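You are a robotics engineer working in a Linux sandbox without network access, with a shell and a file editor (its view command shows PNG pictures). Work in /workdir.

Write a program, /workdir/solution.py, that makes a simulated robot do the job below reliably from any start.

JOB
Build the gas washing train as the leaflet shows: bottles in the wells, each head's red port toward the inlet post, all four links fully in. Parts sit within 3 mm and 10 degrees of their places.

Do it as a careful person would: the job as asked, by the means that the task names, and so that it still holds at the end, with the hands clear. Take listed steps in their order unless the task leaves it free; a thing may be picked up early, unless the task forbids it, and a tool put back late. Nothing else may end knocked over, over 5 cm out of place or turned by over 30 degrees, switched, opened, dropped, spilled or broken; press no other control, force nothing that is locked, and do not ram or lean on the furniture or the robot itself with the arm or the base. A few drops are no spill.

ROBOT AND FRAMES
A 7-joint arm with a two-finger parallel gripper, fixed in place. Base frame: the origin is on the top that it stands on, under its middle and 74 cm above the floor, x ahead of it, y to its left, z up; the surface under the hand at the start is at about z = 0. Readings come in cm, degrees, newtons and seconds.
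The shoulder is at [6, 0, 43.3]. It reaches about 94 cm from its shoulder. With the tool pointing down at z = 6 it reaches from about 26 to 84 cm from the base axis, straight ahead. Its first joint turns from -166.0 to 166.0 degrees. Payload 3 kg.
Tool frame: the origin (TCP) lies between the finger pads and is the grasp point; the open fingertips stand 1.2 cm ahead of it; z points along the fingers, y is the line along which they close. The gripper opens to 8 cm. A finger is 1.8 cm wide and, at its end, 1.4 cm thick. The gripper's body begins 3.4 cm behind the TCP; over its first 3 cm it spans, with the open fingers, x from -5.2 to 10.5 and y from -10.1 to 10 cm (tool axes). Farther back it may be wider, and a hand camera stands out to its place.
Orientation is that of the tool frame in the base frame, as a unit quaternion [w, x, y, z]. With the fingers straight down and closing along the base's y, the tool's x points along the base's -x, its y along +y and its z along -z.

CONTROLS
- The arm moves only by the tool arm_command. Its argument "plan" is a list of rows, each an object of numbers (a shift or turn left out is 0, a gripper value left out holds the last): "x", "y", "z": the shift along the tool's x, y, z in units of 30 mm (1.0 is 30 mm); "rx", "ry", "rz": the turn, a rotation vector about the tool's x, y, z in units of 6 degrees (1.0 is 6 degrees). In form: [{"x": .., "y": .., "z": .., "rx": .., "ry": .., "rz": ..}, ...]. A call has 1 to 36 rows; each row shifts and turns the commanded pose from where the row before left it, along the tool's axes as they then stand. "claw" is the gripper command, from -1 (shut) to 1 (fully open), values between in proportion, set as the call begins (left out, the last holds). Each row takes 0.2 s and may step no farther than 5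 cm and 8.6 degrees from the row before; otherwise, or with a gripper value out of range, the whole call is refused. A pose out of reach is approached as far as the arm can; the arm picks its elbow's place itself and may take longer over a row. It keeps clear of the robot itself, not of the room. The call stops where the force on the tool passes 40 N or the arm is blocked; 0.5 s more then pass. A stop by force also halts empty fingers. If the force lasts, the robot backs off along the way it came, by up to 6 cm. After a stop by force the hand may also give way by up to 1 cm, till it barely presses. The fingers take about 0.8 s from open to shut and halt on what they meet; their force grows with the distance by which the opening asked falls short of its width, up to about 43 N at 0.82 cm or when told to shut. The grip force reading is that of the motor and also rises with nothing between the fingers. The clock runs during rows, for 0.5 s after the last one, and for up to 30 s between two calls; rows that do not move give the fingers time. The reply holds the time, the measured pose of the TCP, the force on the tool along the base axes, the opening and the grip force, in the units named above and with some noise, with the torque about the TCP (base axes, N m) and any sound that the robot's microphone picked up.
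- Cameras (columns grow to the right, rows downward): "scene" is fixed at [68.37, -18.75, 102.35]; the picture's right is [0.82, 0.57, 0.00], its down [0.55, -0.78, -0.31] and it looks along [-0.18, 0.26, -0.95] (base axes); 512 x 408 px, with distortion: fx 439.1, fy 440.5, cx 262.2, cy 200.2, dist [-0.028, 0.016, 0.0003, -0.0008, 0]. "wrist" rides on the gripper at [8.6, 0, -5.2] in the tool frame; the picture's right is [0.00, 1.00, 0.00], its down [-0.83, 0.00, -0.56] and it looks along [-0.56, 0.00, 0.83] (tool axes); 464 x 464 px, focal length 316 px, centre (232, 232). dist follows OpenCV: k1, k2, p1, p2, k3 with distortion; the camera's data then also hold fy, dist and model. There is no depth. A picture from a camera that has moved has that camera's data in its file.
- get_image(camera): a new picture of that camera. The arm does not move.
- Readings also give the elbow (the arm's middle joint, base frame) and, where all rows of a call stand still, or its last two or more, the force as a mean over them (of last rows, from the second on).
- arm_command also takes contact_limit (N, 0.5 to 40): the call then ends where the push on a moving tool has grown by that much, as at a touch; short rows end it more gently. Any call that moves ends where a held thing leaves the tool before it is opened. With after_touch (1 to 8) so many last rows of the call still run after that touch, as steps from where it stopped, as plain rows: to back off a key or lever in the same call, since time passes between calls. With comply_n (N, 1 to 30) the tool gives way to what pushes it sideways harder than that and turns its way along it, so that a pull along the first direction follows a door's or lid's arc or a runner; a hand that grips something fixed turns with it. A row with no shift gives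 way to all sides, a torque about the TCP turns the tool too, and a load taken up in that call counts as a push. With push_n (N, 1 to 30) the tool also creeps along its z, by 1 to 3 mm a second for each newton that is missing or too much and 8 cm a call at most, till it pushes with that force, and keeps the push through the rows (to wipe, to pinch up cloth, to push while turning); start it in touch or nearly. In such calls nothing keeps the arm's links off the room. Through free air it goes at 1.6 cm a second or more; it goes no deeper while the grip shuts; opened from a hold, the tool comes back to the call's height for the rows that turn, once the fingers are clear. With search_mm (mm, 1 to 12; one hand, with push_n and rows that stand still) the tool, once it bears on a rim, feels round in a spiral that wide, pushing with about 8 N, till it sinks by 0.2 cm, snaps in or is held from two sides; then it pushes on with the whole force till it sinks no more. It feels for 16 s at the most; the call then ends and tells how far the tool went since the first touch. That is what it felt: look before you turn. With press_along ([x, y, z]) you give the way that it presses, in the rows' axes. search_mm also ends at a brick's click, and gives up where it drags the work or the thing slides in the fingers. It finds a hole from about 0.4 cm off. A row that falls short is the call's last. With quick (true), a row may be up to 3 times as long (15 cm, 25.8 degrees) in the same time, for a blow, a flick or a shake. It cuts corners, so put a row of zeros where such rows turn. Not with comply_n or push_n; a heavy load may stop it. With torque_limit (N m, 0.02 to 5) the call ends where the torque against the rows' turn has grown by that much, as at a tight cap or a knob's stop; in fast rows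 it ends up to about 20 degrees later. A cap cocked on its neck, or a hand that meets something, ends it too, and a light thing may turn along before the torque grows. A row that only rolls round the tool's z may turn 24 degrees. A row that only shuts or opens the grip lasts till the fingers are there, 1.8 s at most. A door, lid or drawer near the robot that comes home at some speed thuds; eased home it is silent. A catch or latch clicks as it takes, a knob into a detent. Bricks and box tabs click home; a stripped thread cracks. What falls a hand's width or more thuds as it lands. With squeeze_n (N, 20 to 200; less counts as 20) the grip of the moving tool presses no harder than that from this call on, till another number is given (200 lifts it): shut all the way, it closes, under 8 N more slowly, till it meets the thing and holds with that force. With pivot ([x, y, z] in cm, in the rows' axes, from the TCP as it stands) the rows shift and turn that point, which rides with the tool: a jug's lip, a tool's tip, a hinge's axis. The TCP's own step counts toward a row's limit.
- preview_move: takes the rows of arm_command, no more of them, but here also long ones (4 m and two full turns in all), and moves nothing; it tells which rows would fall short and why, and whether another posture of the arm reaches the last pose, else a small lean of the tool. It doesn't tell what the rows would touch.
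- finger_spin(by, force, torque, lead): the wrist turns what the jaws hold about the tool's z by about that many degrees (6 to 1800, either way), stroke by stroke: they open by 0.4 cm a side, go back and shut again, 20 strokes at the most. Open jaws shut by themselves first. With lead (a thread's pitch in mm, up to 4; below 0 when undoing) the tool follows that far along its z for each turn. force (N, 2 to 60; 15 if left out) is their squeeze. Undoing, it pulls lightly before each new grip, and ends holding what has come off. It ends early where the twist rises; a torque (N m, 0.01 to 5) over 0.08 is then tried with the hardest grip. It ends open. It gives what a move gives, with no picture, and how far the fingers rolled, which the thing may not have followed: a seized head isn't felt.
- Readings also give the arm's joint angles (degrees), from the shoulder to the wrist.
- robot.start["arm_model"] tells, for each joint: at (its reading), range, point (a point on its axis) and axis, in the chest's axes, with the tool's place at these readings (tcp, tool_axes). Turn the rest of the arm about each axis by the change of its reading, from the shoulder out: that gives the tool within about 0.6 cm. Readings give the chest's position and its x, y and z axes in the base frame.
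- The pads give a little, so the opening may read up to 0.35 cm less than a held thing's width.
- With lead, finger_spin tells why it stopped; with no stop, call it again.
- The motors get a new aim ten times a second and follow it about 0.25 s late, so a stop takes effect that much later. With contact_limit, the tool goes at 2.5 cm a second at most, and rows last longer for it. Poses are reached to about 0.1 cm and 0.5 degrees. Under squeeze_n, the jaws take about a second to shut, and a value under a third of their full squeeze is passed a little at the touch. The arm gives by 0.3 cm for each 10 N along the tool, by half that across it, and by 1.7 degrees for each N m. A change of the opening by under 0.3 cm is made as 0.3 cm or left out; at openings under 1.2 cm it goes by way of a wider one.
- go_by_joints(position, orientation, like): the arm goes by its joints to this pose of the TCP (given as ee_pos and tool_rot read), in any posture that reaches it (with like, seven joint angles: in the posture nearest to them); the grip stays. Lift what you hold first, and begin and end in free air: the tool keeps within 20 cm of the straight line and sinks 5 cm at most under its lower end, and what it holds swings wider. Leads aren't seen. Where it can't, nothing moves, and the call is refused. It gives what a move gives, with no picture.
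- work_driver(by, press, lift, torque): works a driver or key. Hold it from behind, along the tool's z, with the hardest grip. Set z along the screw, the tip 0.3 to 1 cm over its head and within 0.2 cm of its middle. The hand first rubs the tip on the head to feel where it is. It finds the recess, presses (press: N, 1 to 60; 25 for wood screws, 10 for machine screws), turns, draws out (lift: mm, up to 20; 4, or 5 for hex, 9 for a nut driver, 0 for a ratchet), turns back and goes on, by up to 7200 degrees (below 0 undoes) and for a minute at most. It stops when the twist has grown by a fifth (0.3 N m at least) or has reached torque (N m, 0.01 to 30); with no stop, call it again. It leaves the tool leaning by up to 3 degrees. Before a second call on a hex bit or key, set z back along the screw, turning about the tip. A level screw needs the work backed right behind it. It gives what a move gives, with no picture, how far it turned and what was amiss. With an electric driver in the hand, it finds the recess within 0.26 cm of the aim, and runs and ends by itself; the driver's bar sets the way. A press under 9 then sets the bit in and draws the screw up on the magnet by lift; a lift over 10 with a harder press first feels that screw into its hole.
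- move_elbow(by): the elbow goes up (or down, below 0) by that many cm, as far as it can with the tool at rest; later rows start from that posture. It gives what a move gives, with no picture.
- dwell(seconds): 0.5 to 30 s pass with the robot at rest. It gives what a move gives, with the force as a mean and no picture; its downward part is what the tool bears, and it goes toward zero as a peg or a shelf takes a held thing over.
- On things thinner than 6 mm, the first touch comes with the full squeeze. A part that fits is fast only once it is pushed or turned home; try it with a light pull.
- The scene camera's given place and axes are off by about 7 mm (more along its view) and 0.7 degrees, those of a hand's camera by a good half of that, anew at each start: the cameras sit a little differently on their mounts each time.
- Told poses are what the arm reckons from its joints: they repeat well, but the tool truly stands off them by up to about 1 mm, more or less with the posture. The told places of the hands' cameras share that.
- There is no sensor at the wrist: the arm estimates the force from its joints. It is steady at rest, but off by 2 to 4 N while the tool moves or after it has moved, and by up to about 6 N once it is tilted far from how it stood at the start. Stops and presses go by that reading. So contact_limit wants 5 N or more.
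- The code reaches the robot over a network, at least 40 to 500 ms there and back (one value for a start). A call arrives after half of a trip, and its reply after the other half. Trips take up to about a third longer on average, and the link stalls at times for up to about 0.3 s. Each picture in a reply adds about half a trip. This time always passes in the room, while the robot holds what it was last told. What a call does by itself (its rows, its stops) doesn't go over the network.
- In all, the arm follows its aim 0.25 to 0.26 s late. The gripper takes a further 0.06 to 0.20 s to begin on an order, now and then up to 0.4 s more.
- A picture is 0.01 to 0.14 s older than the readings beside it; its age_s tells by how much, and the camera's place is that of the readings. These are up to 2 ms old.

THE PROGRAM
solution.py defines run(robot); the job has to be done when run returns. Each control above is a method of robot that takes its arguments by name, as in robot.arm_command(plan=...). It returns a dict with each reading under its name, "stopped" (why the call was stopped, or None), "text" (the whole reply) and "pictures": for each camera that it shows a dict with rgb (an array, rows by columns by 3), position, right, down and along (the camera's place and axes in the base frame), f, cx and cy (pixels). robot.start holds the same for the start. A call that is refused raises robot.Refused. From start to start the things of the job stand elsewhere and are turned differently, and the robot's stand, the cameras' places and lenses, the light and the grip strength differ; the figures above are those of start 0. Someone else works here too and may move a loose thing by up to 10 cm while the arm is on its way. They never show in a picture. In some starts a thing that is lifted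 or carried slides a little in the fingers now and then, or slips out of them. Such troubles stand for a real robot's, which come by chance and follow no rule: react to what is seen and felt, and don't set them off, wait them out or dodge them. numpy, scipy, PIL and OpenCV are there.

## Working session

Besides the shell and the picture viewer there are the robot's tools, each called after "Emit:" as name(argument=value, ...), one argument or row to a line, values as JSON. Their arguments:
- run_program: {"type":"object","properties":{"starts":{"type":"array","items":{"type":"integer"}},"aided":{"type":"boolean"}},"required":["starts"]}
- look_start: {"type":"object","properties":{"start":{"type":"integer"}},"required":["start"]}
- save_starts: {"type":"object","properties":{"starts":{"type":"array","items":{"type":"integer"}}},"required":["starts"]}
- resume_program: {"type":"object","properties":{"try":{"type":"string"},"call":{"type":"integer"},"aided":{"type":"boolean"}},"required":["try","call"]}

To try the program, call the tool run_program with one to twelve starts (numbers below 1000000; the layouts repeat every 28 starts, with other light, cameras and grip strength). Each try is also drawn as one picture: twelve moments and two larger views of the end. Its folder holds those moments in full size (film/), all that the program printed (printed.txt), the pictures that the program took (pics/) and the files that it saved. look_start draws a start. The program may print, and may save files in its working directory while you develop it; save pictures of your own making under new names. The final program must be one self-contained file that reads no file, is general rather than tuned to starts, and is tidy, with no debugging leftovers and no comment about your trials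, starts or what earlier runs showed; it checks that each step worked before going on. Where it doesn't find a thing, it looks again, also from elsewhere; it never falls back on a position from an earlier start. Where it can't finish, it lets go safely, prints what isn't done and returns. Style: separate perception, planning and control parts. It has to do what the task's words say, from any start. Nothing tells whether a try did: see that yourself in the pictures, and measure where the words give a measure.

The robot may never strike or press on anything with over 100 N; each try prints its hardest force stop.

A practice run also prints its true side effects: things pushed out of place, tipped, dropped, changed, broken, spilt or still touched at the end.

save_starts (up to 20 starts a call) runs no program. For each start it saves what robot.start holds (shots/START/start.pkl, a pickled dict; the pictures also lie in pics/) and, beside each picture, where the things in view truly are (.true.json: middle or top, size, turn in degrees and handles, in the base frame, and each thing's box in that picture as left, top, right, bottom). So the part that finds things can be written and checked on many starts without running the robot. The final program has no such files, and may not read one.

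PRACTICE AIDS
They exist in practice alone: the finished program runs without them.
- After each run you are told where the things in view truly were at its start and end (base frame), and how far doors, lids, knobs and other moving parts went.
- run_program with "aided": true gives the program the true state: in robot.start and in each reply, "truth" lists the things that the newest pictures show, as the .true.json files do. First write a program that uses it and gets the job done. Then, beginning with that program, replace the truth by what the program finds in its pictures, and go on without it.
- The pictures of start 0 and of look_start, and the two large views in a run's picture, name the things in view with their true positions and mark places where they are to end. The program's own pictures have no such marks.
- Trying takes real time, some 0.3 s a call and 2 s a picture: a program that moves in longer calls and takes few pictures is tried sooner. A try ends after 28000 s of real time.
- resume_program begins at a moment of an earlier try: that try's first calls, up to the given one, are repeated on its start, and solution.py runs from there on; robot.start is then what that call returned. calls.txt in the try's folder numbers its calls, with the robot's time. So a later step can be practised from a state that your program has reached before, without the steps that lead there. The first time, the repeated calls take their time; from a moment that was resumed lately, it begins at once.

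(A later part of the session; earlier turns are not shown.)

```bash
cd /workdir && cat src/b3_parts.py
```

```text
# How far a fit lets a part be off: along its axes in cm, and about them in degrees.
FREE, LEVEL = (1, 1, 1, 20, 20, 20), (1, 1, 0, 0, 0, 20)


def grip_outline(view, frame):
    """The edges of a link's blue grip that form its outline in a view."""
    eye, core = carry(inverse(frame), view.eye) - GRIP_Z * UP, GRIP_HALF - GRIP_ROUNDING
    curves = []
    for along, (a, b) in enumerate(((1, 2), (2, 0), (0, 1))):
        for side_a, side_b in itertools.product((-1, 1), repeat=2):
            if (side_a * eye[a] > core[a]) != (side_b * eye[b] > core[b]):
                points, tangents = np.zeros((5, 3)), np.tile(np.eye(3)[along], (5, 1))
                points[:, along] = np.linspace(-0.85, 0.85, 5) * core[along]
                points[:, a], points[:, b] = side_a * core[a], side_b * core[b]
                out = unit(np.cross(tangents, eye - points))
                out *= np.sign((out * points).sum(1, keepdims=True))
                curves.append((points + GRIP_ROUNDING * out + GRIP_Z * UP, tangents, out))
    return joined(curves)


def leg_lines(view, frame):
    """The middle lines of a link's legs."""
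    points = np.array([(x, 0, z) for x in (-LEG_X, LEG_X) for z in np.linspace(0.4, LEG_LENGTH - 0.3, 4)])
    return points, np.tile(UP, (len(points), 1)), unit(np.cross(UP, carry(inverse(frame), view.eye) - points))


def band_line(view, frame):
    """The middle line of a bottle's blue band: its near side, and its far side as seen through the mouth."""
    points, tangents, spokes = ring(BOTTLE_RADIUS, (0, 0, BAND_Z), 36)
    sight = unit(carry(inverse(frame), view.eye) - points)
    facing = (sight * spokes).sum(1)
    plain = (facing > 0.22) | ((facing < -0.3) & (sight[:, 2] > 0.6))
    return points[plain], tangents[plain], unit(np.cross(tangents, sight))[plain]


def bottle_ends(view, frame):
    """The stretches of a bottle's foot and mouth that belong to its outline."""
    eye, curves = carry(inverse(frame), view.eye), []
    for z, end in ((0.0, -1), (BOTTLE_HEIGHT, 1)):
        points, tangents, spokes = ring(BOTTLE_RADIUS, (0, 0, z), 20)
        sight = unit(eye - points)
        outer = (sight * spokes).sum(1) * np.sign(sight[:, 2] * end) < -0.4
        curves.append((points[outer], tangents[outer], spokes[outer]))
    return joined(curves)


def port_outline(view, frame, x, red, reach, solids):
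    """The red ring round a port, or the edge of a plain port."""
    if red:
        return trace_outline(view, view.red_edge, frame, ring(RED_RADIUS, (x, 0, 0), 20), reach, "fall", 0.03, solids)
    return trace_outline(view, view.light, frame, ring(PORT_RADIUS, (x, 0, 0), 14), reach, "rise", 0.04, solids)


def side_on(view, frame, least):
    """Whether a view looks across the frame's z axis, by at least that angle."""
    return least < angle_between(view.eye - frame[:3, 3], frame[:3, 2]) < 180 - least


def part_outlines(kind, view, frame, reach, solids):
    """What a view shows of a part: the outline of its coloured mark first, then its other lines."""
    scale = view.scale(Part(kind, frame).mark)
    reach = max(2.0, reach * scale)

    def trace(image, curve, pattern, least, hiding=()):
        return trace_outline(view, image, frame, curve, reach, pattern, least, [*solids, *hiding])

    if kind == "link":
        outlines = [trace(view.blue_edge, grip_outline(view, frame), "fall", 0.025)]
        if side_on(view, frame, 25):
            grip = part_solids(kind, frame)[-1:]
            outlines.append(trace(view.busy, leg_lines(view, frame), 2 * LEG_RADIUS * scale + 1, 0.12, grip))
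    elif kind == "bottle":
        lean = np.sin(np.radians(angle_between(view.eye - carry(frame, BAND_Z * UP), frame[:3, 2])))
        outlines = [trace(view.blue_edge, band_line(view, frame), 0.8 * BAND_WIDTH * scale * lean, 0.012)]
        if side_on(view, frame, 30):
            sides = flanks(view, frame, BOTTLE_RADIUS, np.linspace(0.6, BAND_Z - 1.2, 7))
            outlines.append(trace(view.light, joined([sides, bottle_ends(view, frame)]), "step", 0.012))
    elif angle_between(view.eye - frame[:3, 3], frame[:3, 2]) < 76:
        outlines = [port_outline(view, frame, -PORT_OFFSET, True, reach, solids),
                    port_outline(view, frame, PORT_OFFSET, False, reach, solids),
                    trace(view.light, top_rim(view, frame, (0, 0, 0)), "fall", 0.04)]
    else:
        outlines = []
    return outlines


def fit_part(kind, views, frame, solids, freedom=FREE, reaches=(0.5, 0.25, 0.12)):
    """Fits a part's pose to the views. Returns it with the share of its mark that is where it belongs."""
    middle = Part(kind, np.eye(4)).mark
    views = [v for v in views if v.shows(v.project(carry(frame, middle)))]
    freedom = np.multiply(freedom, [1, 1, 1, 1, 1, kind != "bottle"])

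    def tracer(guess, reach):
        return [o for view in views for o in part_outlines(kind, view, guess, reach, solids)]

    frame = fit_pose(frame, tracer, reaches, freedom, middle)
    return frame, agreement(kind, views, frame, solids)


def agreement(kind, views, frame, solids):
    """The shares of a part's mark and of its other lines that the views show where they belong."""
    close, sought = np.zeros(2), np.zeros(2)
    for view in views:
        allowed = 0.7 + 0.04 * view.scale(Part(kind, frame).mark)
        for index, outline in enumerate(part_outlines(kind, view, frame, 0.25, solids)):
            close[min(index, 1)] += (np.abs(outline.misfit(frame)) < allowed).sum()
            sought[min(index, 1)] += outline.sought
    return close / (sought + 4)


def directions(count):
    """Unit vectors spread evenly over the sphere."""
    z = np.linspace(1, -1, count)
    around = np.arange(count) * np.pi * (3 - np.sqrt(5))
    return np.c_[np.sqrt(1 - z * z) * np.cos(around), np.sqrt(1 - z * z) * np.sin(around), z]


def unrest(kind, frames, solids):
    """How far a part would stick in the solids or float above them, for each frame."""
    points = np.concatenate([s.surface(2.2) for s in part_solids(kind, np.eye(4))])
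    placed = points @ frames[:, :3, :3].transpose(0, 2, 1) + frames[:, None, :3, 3]
    upright = frames[:, 2, 2] > 0.95
    gaps = [s.distance(placed).min(1) for s in solids]
    return np.abs(np.min([np.where(upright & s.holed, np.maximum(g, 0), g) for s, g in zip(solids, gaps)], axis=0))


def leaders(frames, scores, count, apart):
    """The best frames whose z axes are that many degrees apart."""
    kept = []
    for frame in frames[np.argsort(-scores)[:200]]:
        if len(kept) < count and all(angle_between(frame[:3, 2], other[:3, 2]) > apart for other in kept):
            kept.append(frame)
    return kept


def guess_link(views, spot, solids):
    """Likely poses of a link whose grip shows as the spot."""
    point = locate_grip(views, spot, solids) if spot.thickness > 0.28 * spot.length else None
    if point is None:
        return []
    views = [v for v in views if v.sees(point, solids)]
    spins = np.array([turn("z", yaw) @ shift(z=-GRIP_Z) for yaw in range(0, 180, 15)])
    frames = (np.array([frame_along(point, z) for z in directions(260)])[:, None] @ spins).reshape(-1, 4, 4)
    frames = frames[unrest("link", frames, [s for s in solids if s.distance(point) < 6]) < 0.7]
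    if not len(frames):
        return []
    corners = np.array(list(itertools.product((-0.9, 0.9), repeat=3))) * GRIP_HALF + GRIP_Z * UP
    tube = [(x, 0, z) for x in (-LEG_X, LEG_X) for z in (0.3, 1.1, 1.9, 2.7, 3.3)]
    blue = [v.blue_mask for v in views]
    metal = [cv2.GaussianBlur(v.busy * (1 - spread(b, 1.0)), (0, 0), 0.2 * v.scale(point)) for v, b in zip(views, blue)]
    return leaders(frames, evidence(views, blue, frames, corners) + evidence(views, metal, frames, tube), 4, 35)


def guess_bottle(views, spot, solids):
    """Likely poses of a bottle, standing or lying, whose band shows as the spot."""
    guesses = []
    for level in (BOARD_TOP + BAND_Z, BOARD_TOP + BOTTLE_RADIUS + 0.8):
        point = spot.at_height(level)
        near = [v for v in views if v.sees(point, solids)]
        if not near or not 1.2 < spot.length * np.linalg.norm(point - spot.view.eye) < 5.5:
            continue
        if level > BAND_Z:
            centres = [spot.at_height(floor + BAND_Z) for floor in (0, BOARD_TOP, WELL_FLOOR)]
            steps, axes = np.arange(-1.8, 1.81, 0.2), [np.eye(4)]
        else:
            centres = [spot.at_height(z + 0.8) - 0.8 * UP for z in BOTTLE_RADIUS + np.arange(0, 2.6, 0.5)]
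            steps = np.arange(-1.2, 1.21, 0.3)
            axes = [turn("z", yaw) @ turn("y", lean) for yaw in range(0, 180, 15) for lean in (72, 90, 108)]
        places = np.array([pose(centre + (x, y, 0)) for centre in centres for x in steps for y in steps])
        frames = (places[:, None] @ np.array(axes)).reshape(-1, 4, 4)
        bands = [spread(v.blue_mask - cv2.morphologyEx(v.blue_mask, cv2.MORPH_OPEN, disc(0.45 * v.scale(point))), 1.0)
                 for v in near]
        best = frames[evidence(near, bands, frames, circle(BOTTLE_RADIUS, 14)).argmax()]
        if level > BAND_Z:
            guesses.append(best @ shift(z=-BAND_Z))
            continue
        for flip, lean in itertools.product((0, 180), (72, 90)):
            guess = pose(best[:3, 3]) @ turn("z", heading(best[:3, 2]) + flip) @ turn("y", lean) @ shift(z=-BAND_Z)
            guesses += [guess] if guess[2, 3] > 0.3 else []
    return guesses


def disc(radius):
    return cv2.getStructuringElement(cv2.MORPH_ELLIPSE, (2 * int(np.ceil(radius)) + 1,) * 2)


@dataclass
class Spot:
    """A blue patch in a view; its length and thickness are angles in radians."""
    view: View
    ray: np.ndarray
    length: float
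    thickness: float

    def at_height(self, z):
        return self.view.eye + np.multiply.outer((z - self.view.eye[2]) / min(self.ray[2], -0.05), self.ray)

    def belongs_to(self, part):
        miss = np.linalg.norm(np.cross(part.mark - self.view.eye, self.ray))
        return miss < {"link": 1.2, "bottle": 2.0, "head": 0.0}[part.kind]

    def is_print(self, leaflet):
        sheet = inverse(leaflet @ turn("x", LEAFLET_SLOPE))
        eye, ray = carry(sheet, self.view.eye), sheet[:3, :3] @ self.ray
        depth = -eye[2] / min(ray[2], -0.01)
        x, y, _ = eye + depth * ray
        known = np.linalg.norm(np.subtract(LEAFLET_PRINTS, (x, y)), axis=1).min() < 1.3
        return abs(x) < LEAFLET_WIDTH / 2 and 0 < y < LEAFLET_LENGTH and (known or self.length * depth < 2.1)


def blue_spots(view):
    """The blue patches in a view."""
    mask = ((view.blue_mask > 0.25) & (view.hidden == 0)).astype(np.uint8)
    inside, spots = cv2.distanceTransform(mask, cv2.DIST_L2, 3), []
    count, labels, boxes, _ = cv2.connectedComponentsWithStats(mask)
    for label in range(1, count):
        if boxes[label, cv2.CC_STAT_AREA] >= 14:
            pixels = np.argwhere(labels == label)[:, ::-1]
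            middle, sides, _ = cv2.minAreaRect(pixels.astype(np.float32))
            sizes = np.array([max(sides), 2 * inside[pixels[:, 1], pixels[:, 0]].max() - 1]) / view.focal[0]
            spots.append(Spot(view, view.ray(middle), *sizes))
    return spots


def locate_grip(views, spot, solids):
    """Where along a spot's ray the other views show a link's grip as well, or None."""
    points = spot.at_height(np.arange(0.5, TRAIN_TOP + 5, 0.15))
    ranges = np.linalg.norm(points - spot.view.eye, axis=1)
    fitting = (np.abs(spot.thickness * ranges - 1.6) < 0.9) & (np.min([s.distance(points) for s in solids], 0) > 0.35)
    fitting &= np.min([s.distance(points) for s in solids], 0) < 5
    points, score = points[fitting], np.zeros(fitting.sum())
    for view in views if len(points) else ():
        if angle_between(view.eye - points[0], -spot.ray) > 7:
            blue = cv2.GaussianBlur(view.blue_mask, (0, 0), 0.45 * view.scale(points[0]))
            score += (sample(blue, view.project(points)) - 0.3) * view.sees(points, solids)
    return points[score.argmax()] if len(points) and score.max() > 0.2 else None


def best_fit(kind, views, guesses, solids):
    """The part that the views bear out best, starting from each guess, or None."""
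    best, best_score = None, 0.75
    for guess in guesses:
        frame, (mark, lines) = fit_part(kind, views, guess, solids)
        score = mark + 0.5 * lines - 0.5 * max(0, unrest(kind, frame[None], solids)[0] - 0.3)
        if score > best_score:
            best, best_score = Part(kind, frame), score
    return best


def find_blue_parts(views, scene):
    """The links and bottles that the views show besides the scene's parts, and the spots left unexplained."""
    spots = [s for v in views for s in blue_spots(v) if scene.leaflet is None or not s.is_print(scene.leaflet)]
    spots.sort(key=lambda s: -s.length * s.thickness)
    solids, known = scene.screens(), list(scene.parts)
    for kind, guess in (("link", guess_link), ("bottle", guess_bottle)):
        for spot in spots:
            if not any(spot.belongs_to(part) for part in known):
                part = best_fit(kind, views, guess(views, spot, solids), solids)
                if part and all(np.linalg.norm(part.mark - other.mark) > 1.2 for other in known):
                    known.append(part)
    return known[len(scene.parts):], [s for s in spots if not any(s.belongs_to(part) for part in known)]


def find_head(views, site, solids):
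    """The head that stands upright at about the site, or None."""
    views = [v for v in views if v.sees(site[:3, 3], solids)]
    if not views:
        return None
    steps = np.arange(-0.45, 0.46, 0.15)
    frames = frames_around(site, steps, steps, range(0, 360, 8))
    red = evidence(views, [v.red_mask for v in views], frames, circle(RED_RADIUS - 0.12, 10, (-PORT_OFFSET, 0, 0)))
    dark = -evidence(views, [v.grey for v in views], frames, circle(PORT_RADIUS - 0.15, 6, (PORT_OFFSET, 0, 0)))
    frame, (mark, _) = fit_part("head", views, frames[(red + 0.5 * dark).argmax()], solids, LEVEL, (0.25, 0.12))
    return Part("head", frame) if mark > 0.4 else None


def stood_up(frame, z):
    """The frame exactly upright, with its origin at height z."""
    return shift(frame[0, 3], frame[1, 3], z) @ turn("z", heading(frame[:3, 0]))


def settle(part, views, solids):
    """Refits a part that stands on the table, on the board or in the train, knowing that it stands."""
    floors = {"bottle": (0, BOARD_TOP, WELL_FLOOR), "link": (0, BOARD_TOP, TRAIN_TOP - PORT_DEPTH),
              "head": (RACK_TOP + HEAD_HEIGHT, TRAIN_TOP)}[part.kind]
    floor = min(floors, key=lambda z: abs(z - part.pose[2, 3]))
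    if part.tilt < 7 and abs(floor - part.pose[2, 3]) < 0.3:
        below = moved(part.pose, (part.mark - part.pose[:3, 3]) * [1, 1, 0])
        part.pose = fit_part(part.kind, views, stood_up(below, floor), solids, LEVEL, (0.2, 0.12))[0]
    elif part.kind == "bottle":
        part.pose = frame_along(part.pose[:3, 3], part.pose[:3, 2])


def locate_port(views, point, red, solids):
    """Where a port near the point really is, or None."""
    def tracer(frame, reach):
        return [port_outline(v, frame, 0, red, max(2.0, reach * v.scale(point)), solids) for v in views]

    frame = fit_pose(pose(point), tracer, (0.3, 0.2, 0.1), (1, 1, 0, 0, 0, 0))
    close = sum((np.abs(o.misfit(frame)) < 1.2).sum() for o in tracer(frame, 0.15))
    return frame[:3, 3] if close >= 7 * len(views) else None


def is_gone(part, view, solids):
    """Whether a view looks right at the place of a link's grip or a bottle's band and shows no blue."""
    if part.kind == "link":
        points = part.mark + circle(0.3, 6)
    elif part.kind == "bottle" and side_on(view, part.pose @ shift(z=BAND_Z), 22):
        points = carry(part.pose, band_line(view, part.pose)[0])
    else:
        return False
    if len(points) < 6 or not view.sees(points, solids).all():
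        return False
    return sample(spread(view.blue_mask, 1.0), view.project(points)).mean() < 0.08
```

```bash
cd /workdir && cat src/c1_kin.py src/c2_world.py src/c3_path.py src/d1_arm.py
```

```text
# ======================================================================================
# Planning: kinematics, collisions, paths, viewpoints and grasps
# ======================================================================================

FINGERS_DOWN = turn("y", 180)
CAMERA_IN_TOOL = pose((8.6, 0, -5.2), np.c_[[0, 1, 0], unit([-0.826, 0, -0.5636]), unit([-0.5636, 0, 0.826])])


class Kinematics:
    """Forward and inverse kinematics for batches of poses, from the robot's own arm model."""

    def __init__(self, start):
        model = start["arm_model"]
        chest = pose(start["chest position"], np.array(start["chest axes"]).T)
        self.zero = np.array(model["at"], float)
        self.low, self.high = np.array(model["range"], float).T
        self.low[3] = max(self.low[3], 26.0)  # the elbow is not to pass its stretched position
        self.points = carry(chest, model["point"])
        self.axes = unit(np.array(model["axis"]) @ chest[:3, :3].T)
        self.tool = chest @ pose(model["tcp"], Rotation.from_matrix(np.array(model["tool_axes"]).T).as_matrix())
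        self.shoulder = self.points[0]
        self.cross = np.array([np.cross(np.eye(3), axis) for axis in self.axes])

    def forward(self, joints):
        """Tool poses, and a point and the direction of each joint's axis."""
        angles = np.radians(np.atleast_2d(joints) - self.zero)
        count = len(angles)
        spin, place = np.tile(np.eye(3), (count, 1, 1)), np.zeros((count, 3))
        points, axes = np.empty((count, 7, 3)), np.empty((count, 7, 3))
        for i, k in enumerate(self.cross):
            points[:, i], axes[:, i] = spin @ self.points[i] + place, spin @ self.axes[i]
            angle = angles[:, i, None, None]
            spin = spin @ (np.eye(3) + np.sin(angle) * k + (1 - np.cos(angle)) * (k @ k))
            place = points[:, i] - spin @ self.points[i]
        tools = np.tile(np.eye(4), (count, 1, 1))
        tools[:, :3, :3] = spin @ self.tool[:3, :3]
        tools[:, :3, 3] = spin @ self.tool[:3, 3] + place
        return tools, points, axes

    def follow(self, targets, joints, rounds=25, settle=0):
        """Joint angles for the targets, starting at joints, and which targets were reached.

        During the first `settle` rounds the posture also drifts to where it is least strained.
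        """
        joints = np.array(joints, float)
        for step in range(rounds + 1):
            tools, points, axes = self.forward(joints)
            spin = Rotation.from_matrix(targets[:, :3, :3] @ tools[:, :3, :3].transpose(0, 2, 1)).as_rotvec()
            error = np.c_[targets[:, :3, 3] - tools[:, :3, 3], 30 * spin]
            size = np.linalg.norm(error, axis=1)
            if step == rounds or (step >= settle and size.max() < 0.02):
                break
            lever = np.cross(axes, tools[:, None, :3, 3] - points)
            jacobian = np.concatenate([lever, 30 * axes], 2).transpose(0, 2, 1)
            drift = -0.1 * np.clip(self.strain_slope(joints), -1.5, 1.5) * (step < settle)
            error -= (jacobian @ drift[..., None])[..., 0]
            damping = (0.3 + 0.8 * size)[:, None, None] * np.eye(6)
            push = np.linalg.solve(jacobian @ jacobian.transpose(0, 2, 1) + damping, error[..., None])
            change = (jacobian.transpose(0, 2, 1) @ push)[..., 0] + drift
            change *= np.minimum(1, 0.4 / (np.abs(change).max(1, keepdims=True) + 1e-9))
            joints = np.clip(joints + np.degrees(change), self.low + 3, self.high - 3)
        return joints, size < 0.1

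    def strain_terms(self, joints):
        near_limit = np.maximum(0, 1 - np.minimum(joints - self.low, self.high - joints) / 25) ** 2
        return near_limit + (joints / 100) ** 2 * [0, 0, 1.0, 0, 0.3, 0, 0]

    def strain_slope(self, joints):
        return (self.strain_terms(joints + 0.5) - self.strain_terms(joints - 0.5)) * 57.3

    def strain(self, joints):
        return self.strain_terms(joints).sum(-1)

    def seeds(self, targets, swivel, twist, lap):
        """First guesses for the targets, with the elbow swivelled and the forearm twisted so far."""
        bearing = np.degrees(np.arctan2(*(targets[:, :2, 3] - self.shoulder[:2]).T[::-1]))
        joints = np.tile([0.0, 25.0, swivel, 120.0, twist, 30.0, 0.0], (len(targets), 1))
        joints[:, 0] = bearing - 0.7 * swivel
        tools = self.forward(joints)[0]
        across = np.einsum("nij,ni->nj", tools[:, :3, :2], targets[:, :3, 0])
        sense = np.sign(self.axes[6] @ self.tool[:3, 2])
        middle = (self.low[6] + self.high[6]) / 2 + lap
        roll = (sense * np.degrees(np.arctan2(across[:, 1], across[:, 0])) - middle + 180) % 360 - 180 + middle
        joints[:, 6] = roll
        return np.clip(joints, self.low + 5, self.high - 5)

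    def postures(self, targets, thorough=True):
        """For each target a list of postures that reach it, the least strained first."""
        targets = np.asarray(targets)
        result = [[] for _ in targets]
        usual = [(0, 0), (0, 75), (0, -75)]
        unusual = [(side * swivel, twist) for side in (-1, 1) for swivel in (35, 75) for twist in (-130, -60, 60, 130)]
        for bends in (usual, unusual) if thorough else (usual,):
            wanted = [i for i, found in enumerate(result) if not found]
            if not wanted:
                break
            seeds = [self.seeds(targets[wanted], *bend, lap) for bend in bends for lap in (-45, 45)]
            joints, reached = self.follow(np.tile(targets[wanted], (len(seeds), 1, 1)), np.concatenate(seeds), 50, 26)
            joints, reached = joints.reshape(len(seeds), -1, 7), reached.reshape(len(seeds), -1)
            for column, i in enumerate(wanted):
                for q in sorted(joints[reached[:, column], column], key=self.strain):
                    if all(np.abs(q - other).max() > 25 for other in result[i]):
                        result[i].append(q)
        return result

    def arm_balls(self, joints):
        """Centres and radii of balls that cover the elbow, the forearm and the wrist."""
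        _, points, axes = self.forward(joints)
        elbow, wrist, across = points[:, 3], points[:, 5], axes[:, 5]
        behind = wrist - 10 * axes[:, 4]
        centres = [elbow, 0.65 * elbow + 0.35 * behind, 0.3 * elbow + 0.7 * behind, behind,
                   wrist + 4 * across, wrist - 4 * across, behind + 5 * across, behind - 5 * across]
        return np.stack(centres, 1), np.array([11.0, 10.0, 8.5, 7.0, 7.0, 7.0, 6.5, 6.5])


def hand_balls(opening):
    """Clusters (centres, radius) of balls in the tool frame that cover the hand with a small margin."""
    here, clusters = np.eye(4), []
    for side in (-1, 1):
        inner = side * opening / 2
        pad = box(here, span(0, 0.9), (inner, inner + side * 1.4), (-0.6, 1.2))
        knuckle = box(here, span(0, 1.0), (inner + side * 0.9, inner + side * 2.0), (-1.5, -0.9))
        root = box(here, span(0, 1.05), (inner + side * 0.9, inner + side * 2.6), (-3.4, -2.0))
        clusters += [(pad.surface(0.6), 0.05), (np.r_[knuckle.surface(1.1), root.surface(1.1)], 0.15)]
    for y in (-6.35, 0, 6.35):
        clusters += [(box(here, span(0, 1.3), span(y, 3.15), (-5.5, -4.1)).surface(1.3), 0.95),
                     (box(here, span(0, 1.5), span(y, 2.75), (-9.5, -7.3)).surface(1.9), 1.5)]
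    camera = shift(9.35, 0, -6.45) @ turn("y", -34)
    return clusters + [(box(camera, span(0, 1.3), span(0, 1.3), span(0, 1.15)).surface(1.3), 0.25),
                       (np.linspace((3.5, 0, -8.8), (7.5, 0, -7.2), 4), 0.9),
                       (box(here, (-5.25, -3.0), span(0, 1.5), (-8.0, -4.3)).surface(1.3), 0.25),
                       (box(here, span(0, 1.8), span(0, 8.0), (-12.6, -12.5)).surface(2.0), 2.2),
                       (np.linspace((0, 0, -14), (0, 0, -26), 5), 5.2)]


def load_balls(kind, in_hand):
    """A cluster of balls in the tool frame that covers a part held at the pose in_hand."""
    return [(np.concatenate([solid.surface(0.9) for solid in part_solids(kind, in_hand)]), 0.1)]


def tool_clearance(solids, tools, clusters, enough=3.0):
    """For each tool pose the least distance of the balls from the solids, capped at `enough`."""
    tools = np.asarray(tools).reshape(-1, 4, 4)
    spins, places = tools[:, :3, :3].transpose(0, 2, 1), tools[:, None, :3, 3]
    middles = np.array([centres.mean(0) for centres, _ in clusters])
    reaches = np.array([np.linalg.norm(centres - centres.mean(0), axis=1).max() + r for centres, r in clusters])
    middles, result = middles @ spins + places, np.full(len(tools), float(enough))
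    for solid in solids:
        bounds = solid.distance(middles) - reaches
        for index in np.flatnonzero((bounds < result[:, None]).any(0)):
            near = np.flatnonzero((bounds[:, index] < result) & (result > -0.3))
            centres, radius = clusters[index]
            result[near] = np.minimum(result[near], solid.distance(centres @ spins[near] + places[near]).min(1) - radius)
    return result


def lifted(tools, height):
    return shift(z=height) @ tools


def over_loose_parts(solids):
    """The solids, and a layer as high as a standing bottle: one may have been put anywhere."""
    return solids + [box(np.eye(4), (-200, 200), (-200, 200), (-10, BOARD_TOP + BOTTLE_HEIGHT - 0.6))]


class Router:
    """Finds clear postures and paths for the hand, with whatever it holds."""

    def __init__(self, kinematics):
        self.kinematics = kinematics

    def arm_clearance(self, solids, joints):
        centres, radii = self.kinematics.arm_balls(joints)
        return np.min([(solid.distance(centres) - radii).min(1) for solid in solids], axis=0)

    def swing_is_clear(self, solids, first, last, balls, margin=1.6):
        count = int(np.abs(last - first).max() / 1.5) + 3
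        share = np.linspace(0, 1, count)
        joints = first + share[:, None] * (last - first)
        room = np.minimum(tool_clearance(solids, self.kinematics.forward(joints)[0], balls),
                          self.arm_clearance(solids, joints) + 1)
        travel = np.abs(last - first).max() * share
        ramp = np.minimum(room[0] - 0.15 + 0.06 * travel, room[-1] - 0.15 + 0.06 * travel[::-1])
        return bool((room >= np.minimum(margin, ramp)).all())

    def raised(self, joints, height):
        """A posture with the tool turned as before, but at least that high and in easy reach."""
        tool = self.kinematics.forward(joints)[0][0]
        outward = unit((tool[:3, 3] - self.kinematics.shoulder) * [1, 1, 0])
        for pull in (0, 4, -6, 10, -14):
            target = moved(tool, UP * max(height - tool[2, 3], 3) - pull * outward)
            result, reached = self.kinematics.follow(target[None], joints[None], 40)
            if reached[0]:
                return result[0]
        return joints

    def detours(self, first, last):
        yield [last]
        for height in (20, 28, 38, 48):
            start, end = self.raised(first, height), self.raised(last, height)
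            yield from ([start, last], [end, last], [start, end, last])
        for bearing in (first[0], last[0], (first[0] + last[0]) / 2):
            hub = np.array([bearing, -10, 0, 115, 0, 65, (first[6] + last[6]) / 2])
            yield from ([hub, last], [self.raised(first, 32), hub, self.raised(last, 32), last])

    def route(self, solids, first, last, balls):
        """Postures to swing through on the way from first to last, or None."""
        solids = over_loose_parts(solids)
        for stops in self.detours(first, last):
            if all(self.swing_is_clear(solids, a, b, balls) for a, b in zip([first] + stops, stops)):
                return stops
        return None

    def viewpoint(self, solids, joints, balls, sights):
        """A posture for the cheapest of the sights (eye, target, cost) that is clear and in reach, or None."""
        tools = np.array([camera_tool(eye, target, facing) for eye, target, _ in sights for facing in range(0, 360, 30)])
        costs = np.repeat([cost for _, _, cost in sights], 12) + (1 + tools[:, 2, 2])
        clear = np.flatnonzero(tool_clearance(over_loose_parts(solids), tools, balls) > 1.7)
        clear = clear[np.argsort(costs[clear])][:40]
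        options = [(costs[index] + self.kinematics.strain(q) + np.abs(q - joints).max() / 150, q)
                   for index, postures in zip(clear, self.kinematics.postures(tools[clear], thorough=False))
                   for q in postures]
        options.sort(key=lambda option: option[0])
        return next((q for _, q in options if self.arm_clearance(solids, q)[0] > 0.6), None)


def camera_tool(eye, target, facing):
    """The tool pose that puts the hand's camera at eye, aimed at target, the fingers toward `facing`."""
    along = unit(np.subtract(target, eye))
    right = unit(np.cross(turn("z", facing)[:3, 0] + 0.3 * UP, along))
    return pose(eye, np.c_[right, np.cross(along, right), along]) @ inverse(CAMERA_IN_TOOL)


# ======================================================================================
# Control
# ======================================================================================


class Arm:
    """The robot's commands, in terms of base-frame poses."""

    def __init__(self, robot):
        self.robot = robot
        self.kinematics = Kinematics(robot.start)
        self.read(robot.start)
        self.aim = self.pose

    def read(self, reply):
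        w, x, y, z = reply["tool_rot"]
        self.pose = pose(reply["ee_pos"], Rotation.from_quat([x, y, z, w]).as_matrix())
        self.joints = np.array(reply["joint angles"], float)
        self.force = np.array(reply["wrist_force"], float)
        self.width, self.stopped = reply["width"], reply["stopped"]
        return reply

    def swing(self, joints, splits=2):
        """Goes to a posture by the joints."""
        target = self.kinematics.forward(joints)[0][0]
        x, y, z, w = Rotation.from_matrix(target[:3, :3]).as_quat().tolist()
        try:
            self.read(self.robot.go_by_joints(position=target[:3, 3].tolist(), orientation=[w, x, y, z],
                                              like=joints.tolist()))
        except self.robot.Refused as refusal:
            if not splits:
                raise Trouble(f"the arm refused a move: {refusal}")
            self.swing((self.joints + joints) / 2, splits - 1)
            return self.swing(joints, splits - 1)
        self.aim = self.pose if self.stopped else target
        if self.stopped:
            raise Trouble(f"a move was stopped: {self.stopped}")

    def rows(self, first, last, step):
        spin = Rotation.from_matrix(first[:3, :3].T @ last[:3, :3]).as_rotvec(degrees=True)
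        way = last[:3, 3] - first[:3, 3]
        count = max(1, int(np.ceil(max(np.linalg.norm(way) / step, np.linalg.norm(spin) / 6))))
        rows = []
        for i in range(count):
            axes = first[:3, :3] @ Rotation.from_rotvec(spin * i / count, degrees=True).as_matrix()
            values = np.r_[axes.T @ way / 3, spin / 6] / count
            rows.append(dict(zip(("x", "y", "z", "rx", "ry", "rz"), values.tolist())))
        return rows

    def line(self, *legs, **options):
        """Moves straight through (pose, cm per row) legs. Tells whether it got to the end."""
        rows, last = [], self.aim
        for target, step in legs:
            rows += self.rows(last, target, step)
            last = target
        for first in range(0, len(rows), 36):
            self.read(self.robot.arm_command(plan=rows[first:first + 36], **options))
            if self.stopped:
                self.aim = self.pose
                return False
        self.aim = last
        return True

    def claw(self, opening):
        """Sets the opening; 0 grips with the full force."""
        rows = 2 + int(abs(self.width - opening) / 2.5)
        self.read(self.robot.arm_command(plan=[{}] * rows, claw=min(opening, 8.0) / 4 - 1))

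    def picture(self, camera):
        return self.robot.get_image(camera=camera)["pictures"][camera]
```

```bash
cd /workdir && cat src/c4_grasp.py; cat truth.py t5.py draw.py build.py
```

```text
@dataclass(eq=False)
class Grasp:
    """A way to hold a part: the tool's pose in the part's frame, and the width between the pads.

    A grasp that advances lets the part be seated if it stands, or stood up if it lies.
    """
    hold: np.ndarray
    width: float
    cost: float
    advances: bool

    @property
    def opening(self):
        return self.width + 1.1


def pad_reach(lean):
    """How far the pads reach beyond the TCP, along a direction that far off the tool's z axis."""
    return 1.2 * abs(np.cos(np.radians(lean))) + 0.9 * abs(np.sin(np.radians(lean)))


def bottle_grasps(upright):
    if upright:
        return [Grasp(shift(z=z) @ turn("y", lean) @ FINGERS_DOWN, 2 * BOTTLE_RADIUS, cost + abs(lean) / 15, True)
                for z, cost in ((7.2, 0), (7.9, 0.4)) for lean in (0, -15, 15, -30, 30)]
    ways = [(z, lean) for z in (6.6, 7.4) for lean in (38, 42, 46, 50, 58, 64)]
    ways += [(z, lean) for z in (4.3, 2.9, 5.7, 1.5, 7.1) for lean in (75, 90, 105, 120)]
    return [Grasp(shift(z=z) @ turn("y", lean) @ shift(z=0.3) @ turn("z", flip) @ FINGERS_DOWN, 2 * BOTTLE_RADIUS,
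                  abs(z - 4.3) / 5, lean < 70) for z, lean in ways for flip in (0, 180)]


def head_grasps(upright):
    return [Grasp(shift(z=pad_reach(lean) + 0.3 - HEAD_HEIGHT) @ turn("z", yaw) @ turn("y", lean) @ FINGERS_DOWN,
                  2 * HEAD_RADIUS, abs(lean) / 12, True) for yaw in range(0, 360, 20) for lean in (0, -12, 12, -24, 24)]


def link_grasps(upright):
    """By the grip's flat faces, across both legs, or by the grip's top and underside."""
    span_of_legs = 2 * (LEG_X + LEG_RADIUS)
    if upright:
        faces = [Grasp(shift(z=GRIP_Z + 0.15) @ turn("y", lean) @ FINGERS_DOWN, 2 * GRIP_HALF[1], abs(lean) / 15, True)
                 for lean in (0, -15, 15, -30, 30)]
        return faces + [Grasp(shift(z=3.0) @ turn("z", 90) @ turn("y", lean) @ FINGERS_DOWN, span_of_legs,
                              1 + abs(lean) / 15, False) for lean in (0, -20, 20)]
    grasps = []
    for lean, (depth, cost), flip in itertools.product((38, 42, 46, 50, 58, 62, 66, 78, 90, 105, 120),
                                                       ((0.5, 0), (0.35, 0.8), (0.2, 3)), (-90, 90)):
        hold = shift(0, depth - pad_reach(90 - lean), 2.4) @ turn("x", lean) @ turn("z", flip) @ FINGERS_DOWN
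        grasps.append(Grasp(hold, span_of_legs, cost, lean < 70 and depth > 0.3))
    for lean, (depth, cost), flip in itertools.product((0, -20, 20, -35, 35), ((0.45, 0), (0.15, 0.5)), (0, 180)):
        hold = shift(0, depth - pad_reach(lean), GRIP_Z) @ turn("x", 90) @ turn("y", lean) @ turn("z", flip)
        grasps.append(Grasp(hold @ FINGERS_DOWN, 2 * GRIP_HALF[2], cost + abs(lean) / 40, False))
    return grasps


def grasps_for(part):
    return {"bottle": bottle_grasps, "head": head_grasps, "link": link_grasps}[part.kind](part.upright)


def alike(kind, frame):
    """The poses in which a part looks the same as in this one."""
    step = {"bottle": 15, "link": 180, "head": 360}[kind]
    return [frame @ turn("z", yaw) for yaw in range(0, 360, step)]


@dataclass
class Visit:
    """The hand's way straight down to a part at `frame`, from the posture `joints` at `rise` above it."""
    frame: np.ndarray
    joints: np.ndarray
    rise: float
    cost: float


@dataclass
class Move:
    part: Part
    grasp: Grasp
    pick: Visit
    place: Visit
    seats: bool


class Planner:
    """Decides which part goes where next, and how it is held."""

    def __init__(self, router, scene):
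        self.router, self.kinematics, self.scene = router, router.kinematics, scene

    def crowding(self, kind, grasp, frames, solids):
        """What it costs to bring the open hand straight down to a part at each frame; inf where it can't."""
        tools, balls = frames @ grasp.hold, hand_balls(grasp.opening)
        floors, others = [s for s in solids if s.floor], [s for s in solids if not s.floor]
        room = np.where((tools[:, 2, 2] < -0.35) & (np.abs(tools[:, 2, 1]) < 0.55), 1.2, 0.0)
        for rise in (0, 0.8, 1.8, 3, 4.5, 6.5, 9):
            live = np.flatnonzero(room > 0.12)
            if not rise and len(live):
                live = live[tool_clearance(floors, tools[live], balls, 0.1) > 0.04]
                room[np.setdiff1d(np.arange(len(room)), live)] = 0
            if len(live):
                room[live] = np.minimum(room[live], tool_clearance(others, lifted(tools[live], rise), balls, 1.2))
        lean = 1.5 * (1 + tools[:, 2, 2]) + 4 * np.abs(tools[:, 2, 1])
        return np.where(room > 0.12, 2 * (1.2 - room) ** 2 + lean, np.inf)

    def visits(self, kind, grasp, frames, costs, solids, joints):
        """The visits that the arm can make to the frames, the best first among each dozen."""
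        order = [i for i in np.argsort(costs) if np.isfinite(costs[i])]
        balls = hand_balls(grasp.opening) + load_balls(kind, inverse(grasp.hold))
        rises = np.arange(6.0, 19.0)
        for first in range(0, min(len(order), 48), 12):
            chosen, found = order[first:first + 12], []
            tools = frames[chosen] @ grasp.hold
            for index, tool, postures in zip(chosen, tools, self.kinematics.postures(tools)):
                if not postures:
                    continue
                column = np.array([lifted(tool, rise) for rise in rises])
                clear = tool_clearance(over_loose_parts(solids), column, balls) > 1.3
                rise, path = rises[clear.argmax()], [np.array(postures)]
                good = (self.router.arm_clearance(solids, path[0]) > 0) & clear.any()
                for height in np.linspace(0, rise, 4)[1:]:
                    higher, reached = self.kinematics.follow(np.tile(lifted(tool, height), (len(good), 1, 1)), path[-1])
                    good &= reached & (np.abs(higher - path[-1]).max(1) < 25)
                    path.append(higher)
                effort = self.kinematics.strain(np.array(path)).max(0) + np.abs(path[-1] - joints).max(1) / 300
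                found += [Visit(frames[index], q, rise, costs[index] + e) for q, e in zip(path[-1][good], effort[good])]
            yield from sorted(found, key=lambda visit: visit.cost)

    def picks(self, part, grasps, solids):
        """For the grasps that have room: least cost, grasp, frames and their costs; the cheapest first."""
        frames, options = np.array(alike(part.kind, part.pose)), []
        for grasp in grasps:
            costs = self.crowding(part.kind, grasp, frames, solids)
            if np.isfinite(costs).any():
                options.append((grasp.cost + costs.min(), grasp, frames, costs))
        return sorted(options, key=lambda option: option[0])

    def can_pick(self, part, grasps, solids, limit):
        """Whether one of the grasps picks the part up at less than that cost."""
        for bound, grasp, frames, costs in self.picks(part, grasps, solids)[:8]:
            visit = next(self.visits(part.kind, grasp, frames, costs, solids, self.kinematics.zero), None)
            if visit is not None and grasp.cost + visit.cost < limit:
                return True
        return False

    def transfer(self, part, grasps, goals, goal_costs, joints, seats=False, accept=lambda goal: True):
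        """The cheapest move of a part to one of the goals, or None."""
        solids, best, best_cost, tried = self.scene.solids(without=[part]), None, np.inf, 0
        for bound, grasp, frames, costs in self.picks(part, grasps, solids):
            if bound + 1 > best_cost or (best and tried > 7):
                break
            pick = next(self.visits(part.kind, grasp, frames, costs, solids, joints), None)
            if pick is None:
                continue
            tried += 1
            costs = goal_costs + self.crowding(part.kind, grasp, goals, solids)
            places = self.visits(part.kind, grasp, goals, costs, solids, pick.joints)
            place = next((visit for visit in itertools.islice(places, 30) if accept(visit.frame)), None)
            if place is not None and grasp.cost + pick.cost + place.cost < best_cost:
                best, best_cost = Move(part, grasp, pick, place, seats), grasp.cost + pick.cost + place.cost
        return best

    def seating(self, part, joints):
        """The move of a part into the train, or None."""
        if part.kind == "link" and not part.upright:
            return None
        seats = self.scene.open_seats(part.kind)
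        seats = seats if part.kind == "bottle" else seats[-1:]
        goals = np.array([goal for index in seats for goal in alike(part.kind, self.scene.seat(part.kind, index))])
        grasps = [grasp for grasp in grasps_for(part) if grasp.advances]
        return self.transfer(part, grasps, goals, np.zeros(len(goals)), joints, seats=True)

    def spare_places(self, part, upright):
        """Poses on the board where a part may wait, and their costs."""
        if upright:
            rest = np.eye(4)
        elif part.kind == "bottle":
            rest = shift(z=BOTTLE_RADIUS) @ turn("y", 90) @ shift(z=-BOTTLE_HEIGHT / 2)
        else:
            side = 1 if part.pose[2, 1] > 0 else -1
            rest = shift(z=GRIP_HALF[1]) @ turn("x", 90 * side) @ shift(z=-2.3)
        xs, ys = (-28.5, -25, -21.5, -18, -12, -6, 0, 6, 12, 17), (-15.7, -11, -7.5, -3, 2, 7, 9.5)
        frames = frames_around(self.scene.kit @ shift(z=BOARD_TOP), xs, ys, range(0, 360, 30)) @ rest
        body = load_balls(part.kind, np.eye(4))
        outline = carry(inverse(self.scene.kit), body[0][0] @ frames[:, :3, :3].transpose(0, 2, 1) + frames[:, None, :3, 3])
        on_board = (np.abs(outline[..., :2] - BOARD_MIDDLE) < np.subtract(BOARD_HALF, 0.6)).all((1, 2))
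        loose = [s for p in self.scene.parts if p is not part and not p.seated for s in part_solids(p.kind, p.pose)]
        room = tool_clearance([s for s in self.scene.fixtures() if not s.floor], frames, body, 4.0)
        apart = tool_clearance(loose, frames, body, 8.0)
        costs = (4 - room) / 4 + (8 - apart) / 4 + np.linalg.norm(frames[:, :3, 3] - part.mark, axis=1) / 60
        free = on_board & (room > 1.2) & (apart > 3)
        return frames[free], costs[free]

    def later_solids(self, part):
        """What will be in the way when it is a part's turn."""
        if part.kind != "link":
            return self.scene.solids(without=[part])
        others = self.scene.of_kind("bottle") + self.scene.of_kind("head") + [part]
        return self.scene.solids(without=others) + self.scene.finished_train()

    def parking(self, part, upright, joints):
        """The move of a part to a spare place from which it can go on, or None."""
        goals, costs = self.spare_places(part, upright)
        solids = self.later_solids(part) if upright else self.scene.solids(without=[part])
        verdicts = {}

        def accept(goal):
            if goal.tobytes() not in verdicts:
                waiting = Part(part.kind, goal if upright or part.kind == "link" else frame_along(goal[:3, 3], goal[:3, 2]))
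                onward = [g for g in grasps_for(waiting) if g.advances and g.cost < 0.7]
                verdicts[goal.tobytes()] = self.can_pick(waiting, onward, solids, 3.0)
            return verdicts[goal.tobytes()]

        grasps = [g for g in grasps_for(part) if g.advances or upright == part.upright]
        return self.transfer(part, grasps, goals, costs, joints, accept=accept) if len(goals) else None

    def would_be_shut_in(self, link):
        """Whether a link has to be moved before the train is in the way."""
        grasps = [g for g in grasps_for(link) if g.advances or not link.upright]
        return not self.can_pick(link, grasps, self.later_solids(link), 3.5)

    def options(self, joints):
        """The moves to try, the most useful first; None for each that isn't possible."""
        stage = next(kind for kind in STAGES if self.scene.open_seats(kind))

        def waiting(kind):
            parts = [part for part in self.scene.of_kind(kind, seated=False) if part.moves < 7]
            return sorted(parts, key=lambda p: (p.upright == (kind == "bottle"), p.moves,
                                                abs(carry(inverse(self.scene.kit), p.mark)[1])))

        def preparations(parts):
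            for upright in (True, False):
                yield from (self.parking(part, upright, joints) for part in parts if upright or not part.upright)

        if stage != "link":
            yield from preparations([link for link in waiting("link") if self.would_be_shut_in(link)])
        for part in waiting(stage):
            yield self.seating(part, joints)
            if stage == "bottle" and not part.upright:
                yield from preparations([part])
        if stage != "head":
            yield from preparations(waiting(stage))

    def next_move(self, joints):
        return next((move for move in self.options(joints) if move is not None), None)


import json,pickle,numpy as np
from lib import *
def things(s):
    T={}
    for ss in (s%28,s%28+28):
      for c in('scene','wrist'):
        try: J=json.load(open(f'/workdir/shots/{ss}/pics/000_{c}.true.json'))['things']
        except FileNotFoundError: continue
        for t in J:
            if not any(k[0]==t['name'] and np.linalg.norm(np.subtract(k[1],t['centre']))<.5 for k in T): T[(t['name'],tuple(t['centre']))]=t
    return list(T.values())
def true_kit(s):
    H=[t for t in things(s) if t['name']=='bottle head']
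    yaw=np.mean([t['yaw'] for t in H])+5
    c=np.mean([t['centre'] for t in H],0)
    return shift(c[0],c[1])@turn('z',yaw)@shift(-23.5,3)
def start(s): return pickle.load(open(f'/workdir/shots/{s}/start.pkl','rb'))
def survey(s,run='008'):
    f=f'/workdir/runs/{run}_start{s}/log.pkl'; L=pickle.load(open(f,'rb'))
    st=start(s); w,x,y,z=st['tool_rot']; cam=HandCamera(st['pictures']['wrist'],pose(st['ee_pos'],Rotation.from_quat([x,y,z,w]).as_matrix()))
    V=[cam.view(p,T[:3,3],w) for p,T,w in L]
    k,cam.error=calibrate(V,find_kit(V)[1])
    V=[cam.view(p,T[:3,3],w) for p,T,w in L]
    for v,l in zip(V,L): v.rgb=l[0]['rgb']
    return k,V
np.set_printoptions(precision=2,suppress=True,linewidth=170)
from truth import *
from t4 import report
import sys
for s in map(int,sys.argv[1:]):
    k,V=survey(s); sc=Scene(); sc.kit=k; sc.leaflet=find_leaflet(V,k); d=inverse(true_kit(s))@k
    heads=[find_head(V,k@shift(RACK_X,y,11.4),sc.screens()) for y in RACK_Y]
    sc.parts=heads
    sc.parts=heads+find_blue_parts(V,sc)[0]
    for p in sc.parts[4:]: settle(p,V,sc.screens())
    print(s,len(sc.parts),d[:3,3],[ (np.round(carry(inverse(k),h.mark)[:2]-(RACK_X,y),2).tolist(),round(heading((inverse(k)@h.pose)[:3,0]))) for h,y in zip(heads,RACK_Y)])
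    pickle.dump(sc,open(f'scenes/{s}.pkl','wb'))
from truth import *
from mont import mont
def crops(V,parts,points=None,n=6,size=220,cm=12):
    ims=[]
    for i,p in enumerate(parts):
        c=carry(p.pose,[0,0,{'link':2.25,'bottle':4.3,'head':-1}[p.kind]]) if points is None else points[i]
        row=[]
        for v in V:
            if v.shows(v.project(c)) and len(row)<n:
                q=v.project(c); z=size/(cm*v.scale(c)); M=np.array([[z,0,size/2-z*q[0]],[0,z,size/2-z*q[1]]])
                im=cv2.warpAffine(v.rgb[...,::-1].copy(),M,(size,size),flags=cv2.INTER_CUBIC)
                for o in part_outlines(p.kind,v,p.pose,.2,[]):
                    for x in o.pixels: cv2.circle(im,tuple(np.rint(x*z+M[:,2]).astype(int)),1,(0,0,255),-1)
                    for x in v.project(carry(p.pose,o.points)): cv2.circle(im,tuple(np.rint(x*z+M[:,2]).astype(int)),1,(0,255,0),-1)
                row.append(im)
        ims+=row+[np.zeros((size,size,3),np.uint8)]*(n-len(row))
    mont(ims,'v/a.png',n,1.0,None)
def wire(im,v,solids,z,col=(0,255,0)):
    for s in solids:
        if s.round: segs=[(a,b) for h in (-1,1) for C in [circle(s.half[0],24,(0,0,h*s.half[2]))] for a,b in zip(C,np.roll(C,1,0))]
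        else:
            C=np.array(list(itertools.product((-1,1),repeat=3)))
            segs=[(a*s.half,b*s.half) for a in C for b in C if np.abs(a-b).sum()==2]
        for a,b in segs:
            P=v.project(carry(s.frame,np.linspace(a,b,8)))
            for p,q in zip(P,P[1:]):
                if np.abs(np.r_[p,q]).max()<999: cv2.line(im,tuple(np.rint(p*z+z/2-.5).astype(int)),tuple(np.rint(q*z+z/2-.5).astype(int)),col,1,cv2.LINE_AA)
def big(v,z): return cv2.resize(v.rgb[...,::-1].copy(),None,fx=z,fy=z,interpolation=cv2.INTER_CUBIC)
import glob,sys
files=sorted(glob.glob('/workdir/src/*.py'))
src=''.join(open(f).read() for f in files)
open('/workdir/lib.py','w').write(src)
extra=''.join('\n'+open(f).read() for f in sys.argv[1:])
open('/workdir/solution.py','w').write(src.rstrip('\n')+'\n'+extra)
```

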